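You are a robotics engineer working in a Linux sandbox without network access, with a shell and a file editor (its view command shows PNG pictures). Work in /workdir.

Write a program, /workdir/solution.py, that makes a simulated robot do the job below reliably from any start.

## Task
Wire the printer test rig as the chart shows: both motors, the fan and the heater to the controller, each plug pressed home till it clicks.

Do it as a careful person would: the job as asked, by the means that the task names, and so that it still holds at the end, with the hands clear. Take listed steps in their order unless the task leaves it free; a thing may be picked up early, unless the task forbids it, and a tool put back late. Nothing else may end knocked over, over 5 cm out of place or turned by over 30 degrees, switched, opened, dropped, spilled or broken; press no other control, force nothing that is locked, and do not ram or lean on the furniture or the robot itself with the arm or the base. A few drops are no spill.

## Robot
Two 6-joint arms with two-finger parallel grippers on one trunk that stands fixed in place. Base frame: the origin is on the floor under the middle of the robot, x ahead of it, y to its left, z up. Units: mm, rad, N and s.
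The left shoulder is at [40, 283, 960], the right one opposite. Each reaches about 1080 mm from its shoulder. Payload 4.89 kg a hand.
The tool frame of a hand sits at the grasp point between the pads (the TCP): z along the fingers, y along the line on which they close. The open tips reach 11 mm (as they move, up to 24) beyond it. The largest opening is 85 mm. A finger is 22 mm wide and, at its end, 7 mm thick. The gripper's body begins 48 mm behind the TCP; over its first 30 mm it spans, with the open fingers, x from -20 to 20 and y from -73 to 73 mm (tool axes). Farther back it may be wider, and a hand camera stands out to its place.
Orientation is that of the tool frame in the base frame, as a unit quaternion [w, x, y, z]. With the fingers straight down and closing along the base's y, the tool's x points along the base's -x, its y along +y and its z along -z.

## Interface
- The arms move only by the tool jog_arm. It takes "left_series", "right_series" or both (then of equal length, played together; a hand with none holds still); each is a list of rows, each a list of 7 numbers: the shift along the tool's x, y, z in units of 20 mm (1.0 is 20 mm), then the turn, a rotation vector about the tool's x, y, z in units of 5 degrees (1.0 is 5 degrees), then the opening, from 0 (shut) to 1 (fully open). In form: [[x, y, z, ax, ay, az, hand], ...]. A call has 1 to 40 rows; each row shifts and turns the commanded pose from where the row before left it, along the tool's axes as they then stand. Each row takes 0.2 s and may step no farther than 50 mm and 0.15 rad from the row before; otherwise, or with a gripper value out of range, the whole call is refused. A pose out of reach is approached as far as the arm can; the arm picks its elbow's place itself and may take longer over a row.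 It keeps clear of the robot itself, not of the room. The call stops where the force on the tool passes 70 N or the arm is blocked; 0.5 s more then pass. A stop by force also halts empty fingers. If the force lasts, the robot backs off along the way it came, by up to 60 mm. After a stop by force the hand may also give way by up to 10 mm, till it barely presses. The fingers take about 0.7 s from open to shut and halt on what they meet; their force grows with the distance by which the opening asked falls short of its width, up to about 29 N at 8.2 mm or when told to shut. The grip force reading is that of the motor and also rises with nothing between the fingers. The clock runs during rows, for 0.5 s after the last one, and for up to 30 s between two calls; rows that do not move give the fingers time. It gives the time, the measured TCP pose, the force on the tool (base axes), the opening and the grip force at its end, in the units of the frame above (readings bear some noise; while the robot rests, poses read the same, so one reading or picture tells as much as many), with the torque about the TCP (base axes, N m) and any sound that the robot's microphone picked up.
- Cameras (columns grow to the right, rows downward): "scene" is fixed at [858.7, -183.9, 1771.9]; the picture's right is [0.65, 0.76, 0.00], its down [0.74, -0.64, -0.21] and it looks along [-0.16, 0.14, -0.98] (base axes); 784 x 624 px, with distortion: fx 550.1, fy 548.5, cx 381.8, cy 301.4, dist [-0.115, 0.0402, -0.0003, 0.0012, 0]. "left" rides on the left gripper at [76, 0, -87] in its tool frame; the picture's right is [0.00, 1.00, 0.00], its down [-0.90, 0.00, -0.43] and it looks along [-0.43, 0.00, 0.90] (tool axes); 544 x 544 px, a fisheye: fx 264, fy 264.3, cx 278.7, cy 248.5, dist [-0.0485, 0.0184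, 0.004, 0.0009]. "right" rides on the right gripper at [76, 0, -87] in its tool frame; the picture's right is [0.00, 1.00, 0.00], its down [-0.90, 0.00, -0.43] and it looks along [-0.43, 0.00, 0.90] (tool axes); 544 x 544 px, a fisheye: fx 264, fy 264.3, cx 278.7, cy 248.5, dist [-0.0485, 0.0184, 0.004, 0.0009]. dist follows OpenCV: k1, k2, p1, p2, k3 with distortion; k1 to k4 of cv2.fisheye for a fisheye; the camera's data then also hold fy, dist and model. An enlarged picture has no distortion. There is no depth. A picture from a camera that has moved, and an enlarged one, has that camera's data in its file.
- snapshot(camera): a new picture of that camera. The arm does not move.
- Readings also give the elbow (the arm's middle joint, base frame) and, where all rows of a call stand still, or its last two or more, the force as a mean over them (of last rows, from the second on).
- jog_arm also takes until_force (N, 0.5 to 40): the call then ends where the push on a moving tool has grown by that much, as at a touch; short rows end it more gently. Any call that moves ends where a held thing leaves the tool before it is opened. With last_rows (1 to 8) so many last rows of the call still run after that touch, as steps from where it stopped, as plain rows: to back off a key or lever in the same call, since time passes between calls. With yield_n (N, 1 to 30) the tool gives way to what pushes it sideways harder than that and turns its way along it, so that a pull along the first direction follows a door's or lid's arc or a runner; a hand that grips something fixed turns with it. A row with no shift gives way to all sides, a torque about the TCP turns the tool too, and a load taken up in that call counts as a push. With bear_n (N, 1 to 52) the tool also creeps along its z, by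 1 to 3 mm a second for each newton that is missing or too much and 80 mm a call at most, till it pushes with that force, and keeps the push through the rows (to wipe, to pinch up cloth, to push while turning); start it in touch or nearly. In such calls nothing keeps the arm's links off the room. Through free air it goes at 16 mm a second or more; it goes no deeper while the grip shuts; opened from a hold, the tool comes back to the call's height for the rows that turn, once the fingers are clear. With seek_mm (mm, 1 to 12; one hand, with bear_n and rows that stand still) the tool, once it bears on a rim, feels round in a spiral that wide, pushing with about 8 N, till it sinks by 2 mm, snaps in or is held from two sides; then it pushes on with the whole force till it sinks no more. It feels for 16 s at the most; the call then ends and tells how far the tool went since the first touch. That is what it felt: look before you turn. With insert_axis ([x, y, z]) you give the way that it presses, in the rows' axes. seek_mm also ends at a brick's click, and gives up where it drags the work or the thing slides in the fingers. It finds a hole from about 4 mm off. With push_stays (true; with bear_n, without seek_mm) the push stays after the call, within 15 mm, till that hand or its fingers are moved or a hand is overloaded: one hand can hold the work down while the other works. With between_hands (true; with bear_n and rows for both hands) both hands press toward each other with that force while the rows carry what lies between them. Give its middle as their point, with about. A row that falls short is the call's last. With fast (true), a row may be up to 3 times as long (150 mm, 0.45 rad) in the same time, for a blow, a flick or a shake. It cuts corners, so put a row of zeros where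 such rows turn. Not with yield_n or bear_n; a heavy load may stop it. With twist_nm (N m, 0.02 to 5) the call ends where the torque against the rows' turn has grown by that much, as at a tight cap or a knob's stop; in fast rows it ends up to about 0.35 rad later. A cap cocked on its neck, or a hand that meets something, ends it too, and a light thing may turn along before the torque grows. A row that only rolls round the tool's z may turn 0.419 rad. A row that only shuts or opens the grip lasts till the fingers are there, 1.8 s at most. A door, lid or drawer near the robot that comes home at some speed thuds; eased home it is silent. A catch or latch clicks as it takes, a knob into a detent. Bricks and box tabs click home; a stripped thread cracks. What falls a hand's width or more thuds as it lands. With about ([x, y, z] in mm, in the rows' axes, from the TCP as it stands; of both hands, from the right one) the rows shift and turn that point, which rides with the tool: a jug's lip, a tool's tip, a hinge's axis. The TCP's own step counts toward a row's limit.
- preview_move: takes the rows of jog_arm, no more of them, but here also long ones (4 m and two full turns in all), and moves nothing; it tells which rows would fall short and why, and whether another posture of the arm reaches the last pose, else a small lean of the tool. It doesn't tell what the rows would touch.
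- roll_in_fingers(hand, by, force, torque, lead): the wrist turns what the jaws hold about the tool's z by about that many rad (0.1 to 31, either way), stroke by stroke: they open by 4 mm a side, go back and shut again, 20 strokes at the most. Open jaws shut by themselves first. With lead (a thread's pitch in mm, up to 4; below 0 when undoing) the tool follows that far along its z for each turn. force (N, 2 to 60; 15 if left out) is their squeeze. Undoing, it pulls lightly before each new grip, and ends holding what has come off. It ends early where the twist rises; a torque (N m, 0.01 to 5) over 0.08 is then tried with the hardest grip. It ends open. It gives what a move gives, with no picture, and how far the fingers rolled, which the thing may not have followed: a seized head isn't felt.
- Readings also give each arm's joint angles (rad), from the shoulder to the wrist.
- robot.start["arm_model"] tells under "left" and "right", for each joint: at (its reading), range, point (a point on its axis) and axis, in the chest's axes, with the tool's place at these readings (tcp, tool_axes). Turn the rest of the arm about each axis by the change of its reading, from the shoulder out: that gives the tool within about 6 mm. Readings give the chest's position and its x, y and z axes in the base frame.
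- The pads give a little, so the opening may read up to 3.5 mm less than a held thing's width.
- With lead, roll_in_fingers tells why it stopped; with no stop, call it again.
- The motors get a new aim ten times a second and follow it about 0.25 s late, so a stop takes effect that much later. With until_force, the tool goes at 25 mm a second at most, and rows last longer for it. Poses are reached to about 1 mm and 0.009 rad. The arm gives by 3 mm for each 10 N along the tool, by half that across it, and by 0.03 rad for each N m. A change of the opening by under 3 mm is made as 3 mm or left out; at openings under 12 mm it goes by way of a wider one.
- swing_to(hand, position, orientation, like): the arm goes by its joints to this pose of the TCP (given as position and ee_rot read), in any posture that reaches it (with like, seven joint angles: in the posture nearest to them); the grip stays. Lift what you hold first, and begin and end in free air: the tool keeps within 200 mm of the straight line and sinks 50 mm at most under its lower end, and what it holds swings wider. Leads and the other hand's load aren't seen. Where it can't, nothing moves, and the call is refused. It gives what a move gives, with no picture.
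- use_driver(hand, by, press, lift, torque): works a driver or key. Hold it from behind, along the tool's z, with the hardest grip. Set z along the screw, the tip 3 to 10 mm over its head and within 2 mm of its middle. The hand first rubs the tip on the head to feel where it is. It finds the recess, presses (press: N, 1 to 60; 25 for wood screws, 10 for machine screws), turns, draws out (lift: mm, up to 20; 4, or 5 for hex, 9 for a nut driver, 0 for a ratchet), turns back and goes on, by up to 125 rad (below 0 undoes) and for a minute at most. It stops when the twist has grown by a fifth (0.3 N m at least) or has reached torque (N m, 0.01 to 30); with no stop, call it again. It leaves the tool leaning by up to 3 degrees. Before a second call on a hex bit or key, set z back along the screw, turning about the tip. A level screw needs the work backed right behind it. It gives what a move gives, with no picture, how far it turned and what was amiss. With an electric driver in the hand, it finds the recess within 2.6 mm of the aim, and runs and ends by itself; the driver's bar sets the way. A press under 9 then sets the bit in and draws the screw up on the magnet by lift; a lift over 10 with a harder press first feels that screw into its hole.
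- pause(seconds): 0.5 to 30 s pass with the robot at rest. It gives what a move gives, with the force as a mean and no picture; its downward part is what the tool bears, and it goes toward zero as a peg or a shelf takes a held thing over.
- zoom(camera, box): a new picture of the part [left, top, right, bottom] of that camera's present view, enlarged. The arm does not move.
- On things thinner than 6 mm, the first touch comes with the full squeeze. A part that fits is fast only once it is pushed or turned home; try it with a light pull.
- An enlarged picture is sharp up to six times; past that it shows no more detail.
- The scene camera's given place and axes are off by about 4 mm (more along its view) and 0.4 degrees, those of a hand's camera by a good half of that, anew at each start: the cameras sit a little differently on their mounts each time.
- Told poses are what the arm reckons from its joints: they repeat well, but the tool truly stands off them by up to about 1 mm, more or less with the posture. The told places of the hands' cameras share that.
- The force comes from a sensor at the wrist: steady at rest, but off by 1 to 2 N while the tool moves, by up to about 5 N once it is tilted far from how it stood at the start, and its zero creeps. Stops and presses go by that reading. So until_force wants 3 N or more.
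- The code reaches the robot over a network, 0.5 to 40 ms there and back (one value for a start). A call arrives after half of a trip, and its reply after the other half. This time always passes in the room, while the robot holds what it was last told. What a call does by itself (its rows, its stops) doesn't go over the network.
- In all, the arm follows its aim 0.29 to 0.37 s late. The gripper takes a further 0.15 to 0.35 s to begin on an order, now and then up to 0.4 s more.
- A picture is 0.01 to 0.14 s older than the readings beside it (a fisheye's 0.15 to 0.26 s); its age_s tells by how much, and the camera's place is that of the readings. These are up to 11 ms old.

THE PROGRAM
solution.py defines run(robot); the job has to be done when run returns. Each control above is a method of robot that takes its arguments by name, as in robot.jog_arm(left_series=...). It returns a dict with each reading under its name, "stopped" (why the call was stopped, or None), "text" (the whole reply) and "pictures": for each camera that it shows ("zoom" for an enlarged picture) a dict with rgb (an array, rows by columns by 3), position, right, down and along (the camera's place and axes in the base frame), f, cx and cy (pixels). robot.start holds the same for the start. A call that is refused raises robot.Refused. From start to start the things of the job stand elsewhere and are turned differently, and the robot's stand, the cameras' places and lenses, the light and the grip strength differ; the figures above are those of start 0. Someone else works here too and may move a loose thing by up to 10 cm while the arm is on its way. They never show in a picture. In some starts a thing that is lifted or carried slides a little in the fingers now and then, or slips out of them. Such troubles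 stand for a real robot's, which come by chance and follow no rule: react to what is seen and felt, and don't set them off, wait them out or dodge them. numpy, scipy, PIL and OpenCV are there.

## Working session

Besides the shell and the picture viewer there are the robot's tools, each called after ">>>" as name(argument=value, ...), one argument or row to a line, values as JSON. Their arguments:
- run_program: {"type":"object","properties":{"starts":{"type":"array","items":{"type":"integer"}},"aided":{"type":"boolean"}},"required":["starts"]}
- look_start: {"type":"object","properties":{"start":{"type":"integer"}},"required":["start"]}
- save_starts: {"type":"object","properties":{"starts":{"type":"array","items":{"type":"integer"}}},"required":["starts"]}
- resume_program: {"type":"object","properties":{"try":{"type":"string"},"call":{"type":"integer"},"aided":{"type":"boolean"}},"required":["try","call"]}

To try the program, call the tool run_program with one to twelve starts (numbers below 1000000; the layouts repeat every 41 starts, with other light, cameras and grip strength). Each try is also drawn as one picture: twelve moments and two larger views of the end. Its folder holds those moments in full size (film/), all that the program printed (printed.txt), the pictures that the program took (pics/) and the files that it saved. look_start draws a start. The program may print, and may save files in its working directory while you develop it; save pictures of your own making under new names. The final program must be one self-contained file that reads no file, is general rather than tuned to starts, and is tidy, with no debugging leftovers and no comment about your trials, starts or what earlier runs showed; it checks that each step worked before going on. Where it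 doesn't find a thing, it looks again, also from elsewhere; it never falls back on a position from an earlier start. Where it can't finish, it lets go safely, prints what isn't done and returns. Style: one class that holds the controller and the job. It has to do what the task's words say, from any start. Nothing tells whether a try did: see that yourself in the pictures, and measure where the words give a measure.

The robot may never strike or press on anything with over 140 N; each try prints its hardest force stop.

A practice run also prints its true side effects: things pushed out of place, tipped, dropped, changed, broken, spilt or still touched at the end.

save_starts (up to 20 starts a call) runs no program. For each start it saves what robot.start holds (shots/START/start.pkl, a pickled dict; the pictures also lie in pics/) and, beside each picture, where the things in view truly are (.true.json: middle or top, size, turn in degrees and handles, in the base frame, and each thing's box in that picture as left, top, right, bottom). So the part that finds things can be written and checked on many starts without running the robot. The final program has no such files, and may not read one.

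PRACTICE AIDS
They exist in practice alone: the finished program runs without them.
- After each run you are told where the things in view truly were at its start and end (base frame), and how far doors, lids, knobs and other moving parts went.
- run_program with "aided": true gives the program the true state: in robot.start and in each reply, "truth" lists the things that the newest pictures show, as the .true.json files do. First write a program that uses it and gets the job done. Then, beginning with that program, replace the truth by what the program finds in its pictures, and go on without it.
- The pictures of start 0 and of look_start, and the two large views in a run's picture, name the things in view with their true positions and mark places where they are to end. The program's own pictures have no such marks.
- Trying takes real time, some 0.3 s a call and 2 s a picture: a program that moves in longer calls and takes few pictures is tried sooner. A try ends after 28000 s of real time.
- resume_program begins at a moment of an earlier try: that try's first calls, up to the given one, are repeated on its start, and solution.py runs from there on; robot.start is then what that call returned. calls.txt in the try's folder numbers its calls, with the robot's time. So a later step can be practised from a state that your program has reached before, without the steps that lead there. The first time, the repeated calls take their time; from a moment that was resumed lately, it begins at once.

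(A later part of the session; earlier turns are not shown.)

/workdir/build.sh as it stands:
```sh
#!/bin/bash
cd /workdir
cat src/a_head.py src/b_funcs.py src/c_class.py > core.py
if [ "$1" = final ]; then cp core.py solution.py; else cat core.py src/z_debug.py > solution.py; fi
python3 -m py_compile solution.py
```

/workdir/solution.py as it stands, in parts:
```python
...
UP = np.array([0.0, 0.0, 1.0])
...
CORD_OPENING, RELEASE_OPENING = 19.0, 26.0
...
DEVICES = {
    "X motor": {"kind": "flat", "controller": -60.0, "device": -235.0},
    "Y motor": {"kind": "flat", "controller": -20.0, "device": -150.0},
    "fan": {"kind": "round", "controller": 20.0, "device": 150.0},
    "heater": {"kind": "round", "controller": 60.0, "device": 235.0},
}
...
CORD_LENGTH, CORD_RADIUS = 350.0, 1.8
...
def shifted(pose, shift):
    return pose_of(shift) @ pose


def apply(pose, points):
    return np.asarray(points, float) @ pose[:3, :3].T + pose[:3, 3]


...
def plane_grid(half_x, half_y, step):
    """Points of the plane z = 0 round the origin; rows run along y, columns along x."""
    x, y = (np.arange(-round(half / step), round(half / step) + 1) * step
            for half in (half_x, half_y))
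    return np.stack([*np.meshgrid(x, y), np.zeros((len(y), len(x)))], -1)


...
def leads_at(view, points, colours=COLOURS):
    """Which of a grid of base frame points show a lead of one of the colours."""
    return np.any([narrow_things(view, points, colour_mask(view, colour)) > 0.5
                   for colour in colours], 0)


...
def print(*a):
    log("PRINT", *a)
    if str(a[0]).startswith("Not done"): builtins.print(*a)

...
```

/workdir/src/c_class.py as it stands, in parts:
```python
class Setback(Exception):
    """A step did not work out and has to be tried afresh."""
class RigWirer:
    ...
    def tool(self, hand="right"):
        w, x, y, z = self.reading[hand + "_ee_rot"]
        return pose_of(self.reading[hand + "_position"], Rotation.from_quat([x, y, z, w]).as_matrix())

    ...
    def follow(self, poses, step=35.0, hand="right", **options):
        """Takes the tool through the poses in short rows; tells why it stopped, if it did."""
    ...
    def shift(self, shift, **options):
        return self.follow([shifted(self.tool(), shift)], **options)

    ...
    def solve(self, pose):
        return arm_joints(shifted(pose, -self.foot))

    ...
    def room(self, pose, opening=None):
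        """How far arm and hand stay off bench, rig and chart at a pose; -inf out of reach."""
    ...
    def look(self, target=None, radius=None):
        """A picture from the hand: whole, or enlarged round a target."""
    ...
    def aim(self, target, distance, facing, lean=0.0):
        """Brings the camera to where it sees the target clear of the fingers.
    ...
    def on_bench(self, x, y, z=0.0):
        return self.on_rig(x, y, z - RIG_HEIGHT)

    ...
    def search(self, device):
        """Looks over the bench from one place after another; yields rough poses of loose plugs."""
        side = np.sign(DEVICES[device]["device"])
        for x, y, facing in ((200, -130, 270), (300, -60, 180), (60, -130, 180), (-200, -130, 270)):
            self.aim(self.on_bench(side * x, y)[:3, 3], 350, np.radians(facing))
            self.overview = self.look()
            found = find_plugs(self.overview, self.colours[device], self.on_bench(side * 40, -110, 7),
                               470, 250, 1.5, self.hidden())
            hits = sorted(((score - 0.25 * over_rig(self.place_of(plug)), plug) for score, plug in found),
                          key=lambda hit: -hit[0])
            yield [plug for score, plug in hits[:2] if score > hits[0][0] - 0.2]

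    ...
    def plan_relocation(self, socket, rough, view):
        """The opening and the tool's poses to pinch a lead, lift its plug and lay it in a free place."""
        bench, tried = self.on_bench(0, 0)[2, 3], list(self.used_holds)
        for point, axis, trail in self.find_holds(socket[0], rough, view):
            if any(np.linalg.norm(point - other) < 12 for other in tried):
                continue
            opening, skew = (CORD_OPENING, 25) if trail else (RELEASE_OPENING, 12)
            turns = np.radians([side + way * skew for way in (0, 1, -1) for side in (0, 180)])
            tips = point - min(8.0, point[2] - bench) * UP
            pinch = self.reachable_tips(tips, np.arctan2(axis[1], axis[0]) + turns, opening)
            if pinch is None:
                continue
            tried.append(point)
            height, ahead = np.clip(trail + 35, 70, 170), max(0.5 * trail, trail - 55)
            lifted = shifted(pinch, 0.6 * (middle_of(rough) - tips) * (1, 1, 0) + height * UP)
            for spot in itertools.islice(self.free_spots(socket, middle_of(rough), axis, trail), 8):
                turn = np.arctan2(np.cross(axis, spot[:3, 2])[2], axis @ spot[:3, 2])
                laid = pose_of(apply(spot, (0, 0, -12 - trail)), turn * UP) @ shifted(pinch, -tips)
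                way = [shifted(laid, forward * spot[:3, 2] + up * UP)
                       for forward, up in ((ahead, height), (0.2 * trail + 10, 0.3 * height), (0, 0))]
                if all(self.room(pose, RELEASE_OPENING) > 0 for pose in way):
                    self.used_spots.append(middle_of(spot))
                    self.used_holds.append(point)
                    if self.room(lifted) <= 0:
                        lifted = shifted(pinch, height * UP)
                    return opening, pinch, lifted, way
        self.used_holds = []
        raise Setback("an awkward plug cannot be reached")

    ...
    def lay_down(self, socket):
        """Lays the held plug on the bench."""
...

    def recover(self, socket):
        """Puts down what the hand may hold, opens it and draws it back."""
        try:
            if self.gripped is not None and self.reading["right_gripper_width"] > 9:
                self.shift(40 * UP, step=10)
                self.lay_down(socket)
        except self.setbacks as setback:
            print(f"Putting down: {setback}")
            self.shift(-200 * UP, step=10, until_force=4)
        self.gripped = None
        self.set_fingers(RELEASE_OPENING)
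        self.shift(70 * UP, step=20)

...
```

View /tmp/m.png

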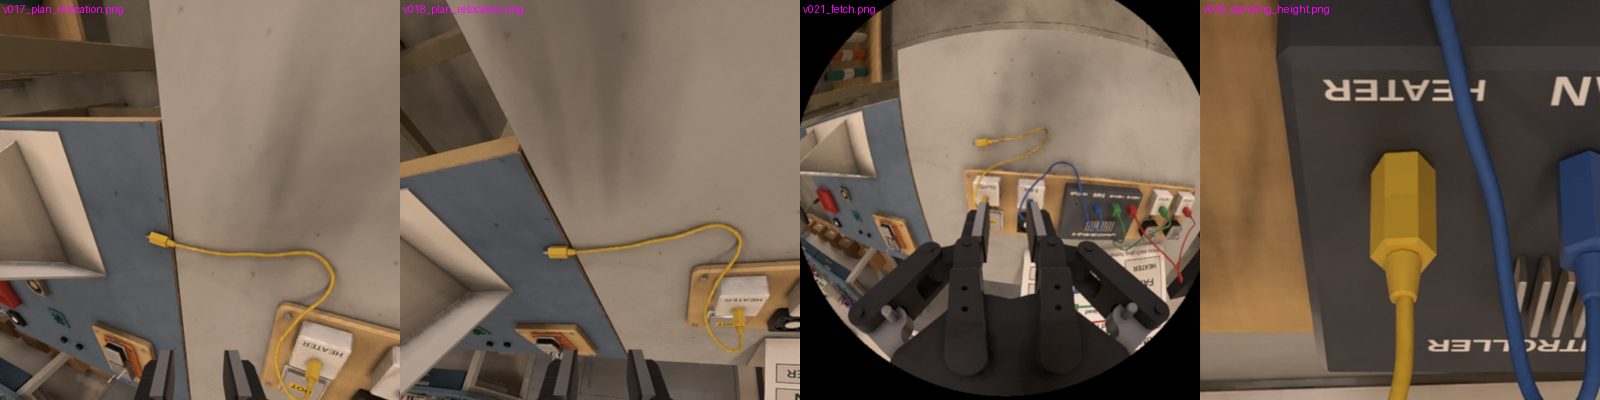

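```bash
cd /workdir && python3 - <<'E'
def sub(path, old, new):
    s=open(path).read(); assert s.count(old)==1,(path,old,s.count(old)); open(path,'w').write(s.replace(old,new))
C='src/c_class.py'
sub(C,'''        side = np.sign(DEVICES[device]["device"])
        bench = self.on_bench(side * 200, -130, CORD_RADIUS)
        self.aim(bench[:3, 3], 350, np.radians(270))
        grid = apply(bench, plane_grid(220, 180, 1.5))
        cord = grid[leads_at(self.look(), grid, {self.colours[device]})]
        if len(cord) < 60:
            raise Setback("no loose end of that lead is to be seen")
        outward = cord - self.on_bench(side * 100, -100, CORD_RADIUS)[:3, 3]
''','''        side, cord = np.sign(DEVICES[device]["device"]), []
        for x, y in itertools.product((95, 305), (-220, -40)):
            bench = self.on_bench(side * x, y, CORD_RADIUS)
            self.aim(bench[:3, 3], 310, np.radians(270))
            grid = apply(bench, plane_grid(105, 90, 1.5))
            cord += list(grid[leads_at(self.look(bench[:3, 3], 125), grid, {self.colours[device]})])
        if len(cord) < 60:
            raise Setback("no loose end of that lead is to be seen")
        outward = cord - self.on_bench(side * 150, -60, CORD_RADIUS)[:3, 3]
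''')
sub(C,'''                if all(self.room(pose, RELEASE_OPENING) > 0 for pose in way):
''','''                if (all(self.room(pose, RELEASE_OPENING) > 0 for pose in way)
                        and abs(self.solve(laid)[5] - self.solve(shifted(pinch, 2 * UP))[5]) < 3.4):
''')
sub(C,'''    def recover(self, socket):
        """Puts down what the hand may hold, opens it and draws it back."""
        try:
            if self.gripped is not None and self.reading["right_gripper_width"] > 9:
                self.shift(40 * UP, step=10)
                self.lay_down(socket)
        except self.setbacks as setback:
            print(f"Putting down: {setback}")
            self.shift(-200 * UP, step=10, until_force=4)
        self.gripped = None
''','''    def lower(self):
        """Brings the hand straight down as far as there is room, so that nothing falls from it."""
        below = (shifted(self.tool(), -depth * UP) for depth in range(5, 250, 5))
        poses = list(itertools.takewhile(lambda pose: self.room(pose) > 5, below))
        self.follow(poses[-1:], step=5, until_force=4)

    def recover(self, socket):
        """Puts down what the hand may hold, opens it and draws it back."""
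        width = self.reading["right_gripper_width"] if self.opening == 0 else 0
        if self.gripped is not None and width > 9:
            try:
                self.shift(40 * UP, step=10)
                self.lay_down(socket)
            except self.setbacks as setback:
                print(f"Putting down: {setback}")
                self.lower()
        elif width > 1:
            self.lower()
        self.gripped = None
''')
E
./build.sh; cat /tmp/h.py >> solution.py; grep -n "self.opening = \|self.opening, " src/c_class.py
```

```text
15:        self.opening = FULL_OPENING
76:        self.opening = opening
510:        self.opening, pinch, lifted, way = self.plan_relocation(socket, plug, view)
575:        pose, held, self.opening = grasp
673:        self.opening = RELEASE_OPENING
```

>>> resume_program(
  try="031_start82",
  call=327,
  aided=true,
)

```text
start 82: the program ran to its end; ended at 717 s after 114 calls; force stops 0; side effects: none; picture: runs/035_start82/film.png
truly, at the start (base frame, mm): red lead middle [513.0, -173.0, 743.0]; red plug middle [400.0, -163.0, 747.0], turned -17.0 degrees; red plug middle [413.0, -121.0, 747.0], turned -8.0 degrees; green lead middle [443.0, -4.0, 743.0]; green plug middle [344.0, -58.0, 747.0], turned 16.0 degrees; green plug middle [330.0, -16.0, 747.0], turned -179.0 degrees; blue lead middle [909.0, -168.0, 742.0]; blue plug middle [1019.0, -149.0, 746.0], turned 159.0 degrees; blue plug middle [1003.0, -108.0, 746.0], turned -154.0 degrees; yellow lead middle [920.0, -49.0, 742.0]; yellow plug middle [1027.0, -19.0, 746.0], turned -137.0 degrees; yellow plug middle [1007.0, 20.0, 746.0], turned -159.0 degrees; wiring chart middle [617.0, 342.0, 873.0], turned 4.0 degrees
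truly, at the end (base frame, mm): red lead middle [541.0, 98.0, 883.0]; red plug middle [620.0, 82.0, 790.0], turned 0.0 degrees; red plug middle [445.0, 82.0, 791.0], turned 0.0 degrees; green lead middle [605.0, 134.0, 817.0]; green plug middle [660.0, 82.0, 790.0], turned -180.0 degrees; green plug middle [530.0, 82.0, 790.0], turned 1.0 degrees; blue lead middle [777.0, 54.0, 792.0]; blue plug middle [700.0, 81.0, 792.0], turned -118.0 degrees; blue plug middle [830.0, 82.0, 792.0], turned -91.0 degrees; yellow lead middle [846.0, 60.0, 828.0]; yellow plug middle [740.0, 81.0, 792.0], turned -121.0 degrees; yellow plug middle [915.0, 82.0, 792.0], turned -102.0 degrees; wiring chart middle [617.0, 342.0, 873.0], turned 4.0 degrees
dict_keys([('Y motor', 'device'), ('X motor', 'controller'), ('fan', 'device'), ('Y motor', 'controller'), ('fan', 'controller'), ('X motor', 'device'), ('heater', 'device'), ('heater', 'controller')])
```

```bash
cd /workdir && R=runs/035_start82; grep -v "truth\|^! [fcr]\|pic v" $R/log.txt | cut -c1-180 | awk '/> connect/{n++} n==1' | sed -n 12,45p; python3 v/ins.py $R
```

```text
    34 t578.3 P[479.9 -25.7 998.8]z[   0    1 -100]x[   0 -100   -1] F [ 0.3  0.4 -0.2] w 26.0 0.2 
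found ['P[1061.4   -2.4  747.1]z[-100   -4    0]x[  0   0 100]']
    37 t582.1 P[ 774.6 -109.5  961.2]z[   0    0 -100]x[   0 -100    0] F [-0.1  0.2 -0.4] w 26.0 0.0 
    40 t585.0 P[774.3  70.3 960.6]z[   0   -1 -100]x[   0 -100    1] F [0.  0.7 0.1] w 26.0 0.2 
    43 t588.4 P[ 941.1 -121.6  957.4]z[ 16   6 -99]x[ 26 -97  -1] F [-0.7  0.9 -1.3] w 26.0 0.0 
    46 t592.0 P[916.9  35.9 951.3]z[ 31  15 -94]x[  2 -99 -15] F [ 0.1  0.4 -1.1] w 26.0 0.1 
> relocate [heater,controller] P[1118.3   -0.   741.9]z[100  -7   0]x[  0   0 100] None #48
> plan_relocation [heater,controller] P[1118.3   -0.   741.9]z[100  -7   0]x[  0   0 100] None #48
    49 t595.6 P[954.5 -38.7 932.4]z[ 45  33 -83]x[ 11 -94 -31] F [-0.2  0.4 -1.1] w 26.0 0.1 
    52 t598.3 P[1005.8  -83.9  939.1]z[ 28  50 -82]x[-41 -71 -57] F [-0.5  0.2  0.3] w 26.0 0.1 
    55 t602.0 P[956.1   5.  938.5]z[ 57   0 -82]x[-82   1 -57] F [-1.  -0.6 -1.7] w 26.0 0.0 
< plan_relocation [19.00,P[1033.7  -10.4  763.9]z[ 62  44 -64]x[52 37 77],P[1033.7  -10.4  863. ]z[ 62  44 -64]x[52 37 77],[P[ 917.6 -148.7  870. ]z[ 69  32 -64]x[58 27 77],P[ 908.
    58 t608.5 P[1033.2   -9.8  814.3]z[ 62  44 -64]x[53 37 76] F [-1.2  0.7 -1. ] w 18.9 0.0 
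    59 t609.8 P[1034.5  -10.5  770.2]z[ 63  45 -64]x[52 37 77] F [-0.9  0.  -1.5] w 18.9 0.1 
    60 t611.9 P[1033.6  -10.7  763.6]z[ 63  45 -64]x[52 37 77] F [-0.6  0.9 -0.5] w 18.9 0.1 {'until_force': 3} stopped in row 6 (right hand): the force on the tool changed by as m
    61 t613.7 P[1033.7  -10.6  763.6]z[ 62  45 -64]x[53 37 76] F [-0.6  0.6 -0.7] w 2.3 28.7 
    62 t618.3 P[1033.3  -10.6  861.9]z[ 62  44 -65]x[52 38 76] F [-0.7 -0.1 -1.3] w 2.3 29.0 {'until_force': 6}
    63 t626.1 P[ 917.5 -148.   869.3]z[ 70  32 -64]x[58 27 77] F [-0.7  0.3 -1.5] w 2.3 28.8 {'until_force': 7}
    64 t631.0 P[ 884.8 -148.7  771.7]z[ 69  32 -64]x[58 27 76] F [-1.1  0.7 -1. ] w 2.3 28.9 {'until_force': 6}
    65 t633.2 P[ 884.8 -148.7  771.7]z[ 69  32 -64]x[58 27 76] F [-0.9  0.3 -0.9] w 26.5 0.1 
    66 t634.6 P[ 884.6 -148.8  841.4]z[ 69  32 -64]x[58 27 76] F [-0.8  0.6 -2.2] w 26.5 0.1 
PRINT heater controller: the plug lay awkwardly and was moved
> recover [heater,controller] #66
    67 t636.1 P[ 884.6 -148.8  841.1]z[ 69  32 -64]x[58 27 76] F [-1.4  0.6 -2.1] w 26.5 0.0 
    68 t637.5 P[ 884.7 -149.3  911.2]z[ 69  32 -64]x[58 27 76] F [-1.3 -0.2 -1.3] w 26.5 0.1 
== runs/035_start82
heater,con #21 cover9@005 RELOCATE#48 !'the plug lay awkwardly and was moved')
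heater,con #68 cover9@017 m take h021:.53 h022:.54 * in sh0.73 sh0.57 sh0.61
```

```bash
cd /workdir && cp -r src backup/src_035 && ./build.sh && awk 'length>100{print FILENAME":"FNR": "length}' src/[abc]_*.py | wc -l; awk 'length>100{print FILENAME":"FNR":"$0}' src/[abc]_*.py | sed 's/src\///'; python3 - <<'E'
import re,ast
s=open('/workdir/core.py').read(); t=ast.parse(s)
names=set()
for n in ast.walk(t):
    if isinstance(n,(ast.FunctionDef,)): names.add(n.name)
    if isinstance(n,ast.Name) and isinstance(n.ctx,ast.Store) and n.id.isupper(): names.add(n.id)
    if isinstance(n,ast.alias): names.add(n.asname or n.name)
    if isinstance(n,ast.Attribute) and isinstance(n.ctx,ast.Store): names.add(n.attr)
print([n for n in names if len(re.findall(r'\b'+n+r'\b',s))<2])
E
```

```text
55
a_head.py:257:        high, wide, nose_high, nose_wide, tip = (8, 7.5, 4, 6, (2, 5.5)) if roll else (7.5, 8, 6, 4, (5.5, 1.8))
a_head.py:260:                  ((*tip, 13), (low, inner, 0), (high, inner, -1.5), (high, inner, -22.5), (low, inner, -24))]
a_head.py:265:                      [(nose_high, side * nose_wide, 1.5), (nose_high, side * nose_wide, 11), (tip[0], side * tip[1], 13)]]
a_head.py:269:        lines += [[(r * x, r * y, z) for x, y in corners] for r, z in ((6.3, -0.25), (6.9, -22.95), (6.15, -24))]
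a_head.py:270:        lines += [[(6.9 * x, 6.9 * y, -1), (6.9 * x, 6.9 * y, -22 if x > 0.3 else -3)] for x, y in corners]
a_head.py:277:            points = np.linspace(start, end, 2 + int(np.linalg.norm(np.subtract(end, start)) / spacing))
a_head.py:305:        ends = project(view, np.einsum("nij,kej->nkei", moved[:, :3, :3], pieces) + moved[:, None, None, :3, 3])
a_head.py:312:    grid = np.array(list(itertools.product((-4, -2, 0, 2, 4), (-0.5, 0, 0.5), np.arange(-12, 12.1, 0.5),
a_head.py:319:                fit = minimize(lambda v: -strength(v[None], pieces, field)[0], values, method="Nelder-Mead",
b_funcs.py:77:        crowd = np.sum((abs(lengthwise) < 14) & (abs(across) < 19) & (up > -9) & (foreign | (abs(across) > 5)))
b_funcs.py:145:    """How far some sockets, given as (pose, kind), lie off together; None where no rim stands out."""
b_funcs.py:249:    pose = pose_along((0, 0, 0), np.sin(lean) * heading(direction) - np.cos(lean) * UP, heading(direction))
c_class.py:46:        return pose_of(self.reading[hand + "_position"], Rotation.from_quat([x, y, z, w]).as_matrix())
c_class.py:60:            count = int(max(np.linalg.norm(change[:3]) / step, np.linalg.norm(change[3:]) / 0.14)) + 1
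c_class.py:84:        boxes += [((DEVICES[device][end] - half, -half, 0), (DEVICES[device][end] + half, half, top))
c_class.py:121:        count = int(max(np.linalg.norm(difference(start, end)[:3]) / 34, abs(last - first).max() / 0.12)) + 1
c_class.py:146:        """Goes to a pose on a way that is clear of everything and within a cord's reach of the anchor."""
c_class.py:153:            if any(self.room(pose) < least for pose in poses) or abs(np.diff(joints, axis=0)).max(initial=0) > 0.6:
c_class.py:189:            return self.view_of(self.robot.snapshot(camera="right")["pictures"]["right"], self.mount_error)
c_class.py:195:        return self.view_of(self.robot.zoom(camera="right", box=box)["pictures"]["zoom"], self.mount_error)
c_class.py:248:        for x, facing, lean, distance in ((-20, 180, 0, 260), (-20, 270, 10, 210), (20, 130, 20, 200),
c_class.py:254:            near = {socket: (self.socket_pose(socket), DEVICES[socket[0]]["kind"]) for socket in SOCKETS
c_class.py:274:                                      apply(rig, [DEVICES[device][end], 0, 0])) - pixel) * 200 / view["f"]
c_class.py:286:        self.white = np.median(rectify(self.look(), apply(bench, plane_grid(250, 70, 4))), axis=(0, 1))
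c_class.py:296:            bars = {colour: find_bar(rectify(view, grid, colour_mask(view, colour))) for colour in COLOURS}
c_class.py:299:                downward = sorted(bars, key=lambda colour: slope * bars[colour][0] - bars[colour][1])
c_class.py:319:            found = find_plugs(self.overview, self.colours[device], self.on_bench(side * 40, -110, 7),
c_class.py:321:            hits = sorted(((score - 0.25 * over_rig(self.place_of(plug)), plug) for score, plug in found),
c_class.py:349:        """A loose plug's pose, None if none is there, and a close view of it if the pose is exact."""
c_class.py:355:        pose, matched = fit_plug([view], colour, kind, [shifted(rough, (height - rough[2, 3]) * UP)],
c_class.py:364:        middle = crossing([view["pose"][:3, 3], second["pose"][:3, 3]], [middle_of(rough), middle_of(other)])
c_class.py:365:        guesses = [pose_of(middle, rough[:3, :3]) @ pose_of(turn=(0, pitch, 0)) @ pose_of((0, 0, 12), roll * UP)
c_class.py:394:        """Where the socket's own lead and the others are seen from above, as points in its frame."""
c_class.py:395:        pose, grid, own = self.socket_pose(socket), plane_grid(50, 50, 1.0), {self.colours[socket[0]]}
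c_class.py:398:        return [grid[leads_at(view, apply(pose, grid + 3 * UP), colours)] for colours in (own, set(COLOURS) - own)]
c_class.py:414:        for angle, back in itertools.product(np.radians(range(0, 360, 30)), (5, 10, 15, 20, 25, 30)):
c_class.py:419:                ways.append((under / 2 + back - beyond, len(ways), [-back * way, beyond * way, np.zeros(3)]))
c_class.py:440:        for x, y, angle in itertools.product(range(-280, 281, 40), (50, 15, -20, -55), np.radians(range(0, 360, 30))):
c_class.py:444:            outward = (middle - (self.socket_pose(socket)[:3, 3] if anchor is None else anchor)) * (1, 1, 0)
c_class.py:450:                    + abs(np.linalg.norm(outward) - 230) / 80 + np.linalg.norm(middle - present) / 300
c_class.py:455:            if all(self.plan_grasp(socket, plug @ pose_of(turn=(turn, 0, 0)), most=2.5) for turn in (0, -0.3, 0.3)):
c_class.py:461:        The plug itself comes first if the view shows it free, then its cord as seen from three sides.
c_class.py:463:        if view is not None and min(finger_room(view, pose_along(plug[:3, 3], plug[:3, 2], UP))) > 27:
c_class.py:471:        space = apply(bench, np.vstack([plane_grid(160, 160, 2.5) + z * UP for z in range(0, 85, 3)]))
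c_class.py:479:        """The opening and the tool's poses to pinch a lead, lift its plug and lay it in a free place."""
c_class.py:497:                       for forward, up in ((ahead, height), (0.2 * trail + 10, 0.3 * height), (0, 0))]
c_class.py:509:        """Picks up a plug that lies awkwardly, if need be by its cord, and lays it in a free place."""
c_class.py:532:            pose = self.socket_pose(socket) @ pose_along((0, 0, 0), -UP, heading(side)) @ np.linalg.inv(held)
c_class.py:545:            plug = max((plug @ pose_of(turn=k * np.pi / 2 * UP) for k in range(4)), key=lambda p: p[2, 0])
c_class.py:549:        choices = sorted((abs(slant - (31 if kind == "flat" else 35)) / 8 + abs(skew) / 2.5 + abs(bank) / 6 + height - 1.5, slant, skew, bank, height)
c_class.py:551:                         for bank in (0, -3, 3, -6, 6) for height in (1.5, 3.0, 5.0)[:3 if kind == "flat" else 2])
c_class.py:554:            if cost > most or body < opening / 2 + 14 or cord < (opening / 2 + 8 if height < 5 else 12):
c_class.py:600:        front = apply(np.linalg.inv(held), [(x, 0, PAD_REACH) for x in (-PAD_HALF_WIDTH, PAD_HALF_WIDTH)])[:, 2].max()
c_class.py:668:        """Presses on the back of a plug that stands in its socket, with a finger each side of the cord."""
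c_class.py:670:        pose = self.reachable_tips(back + (height + 4) * UP, np.radians((90, 0, 45)), RELEASE_OPENING)
['__init__']
```

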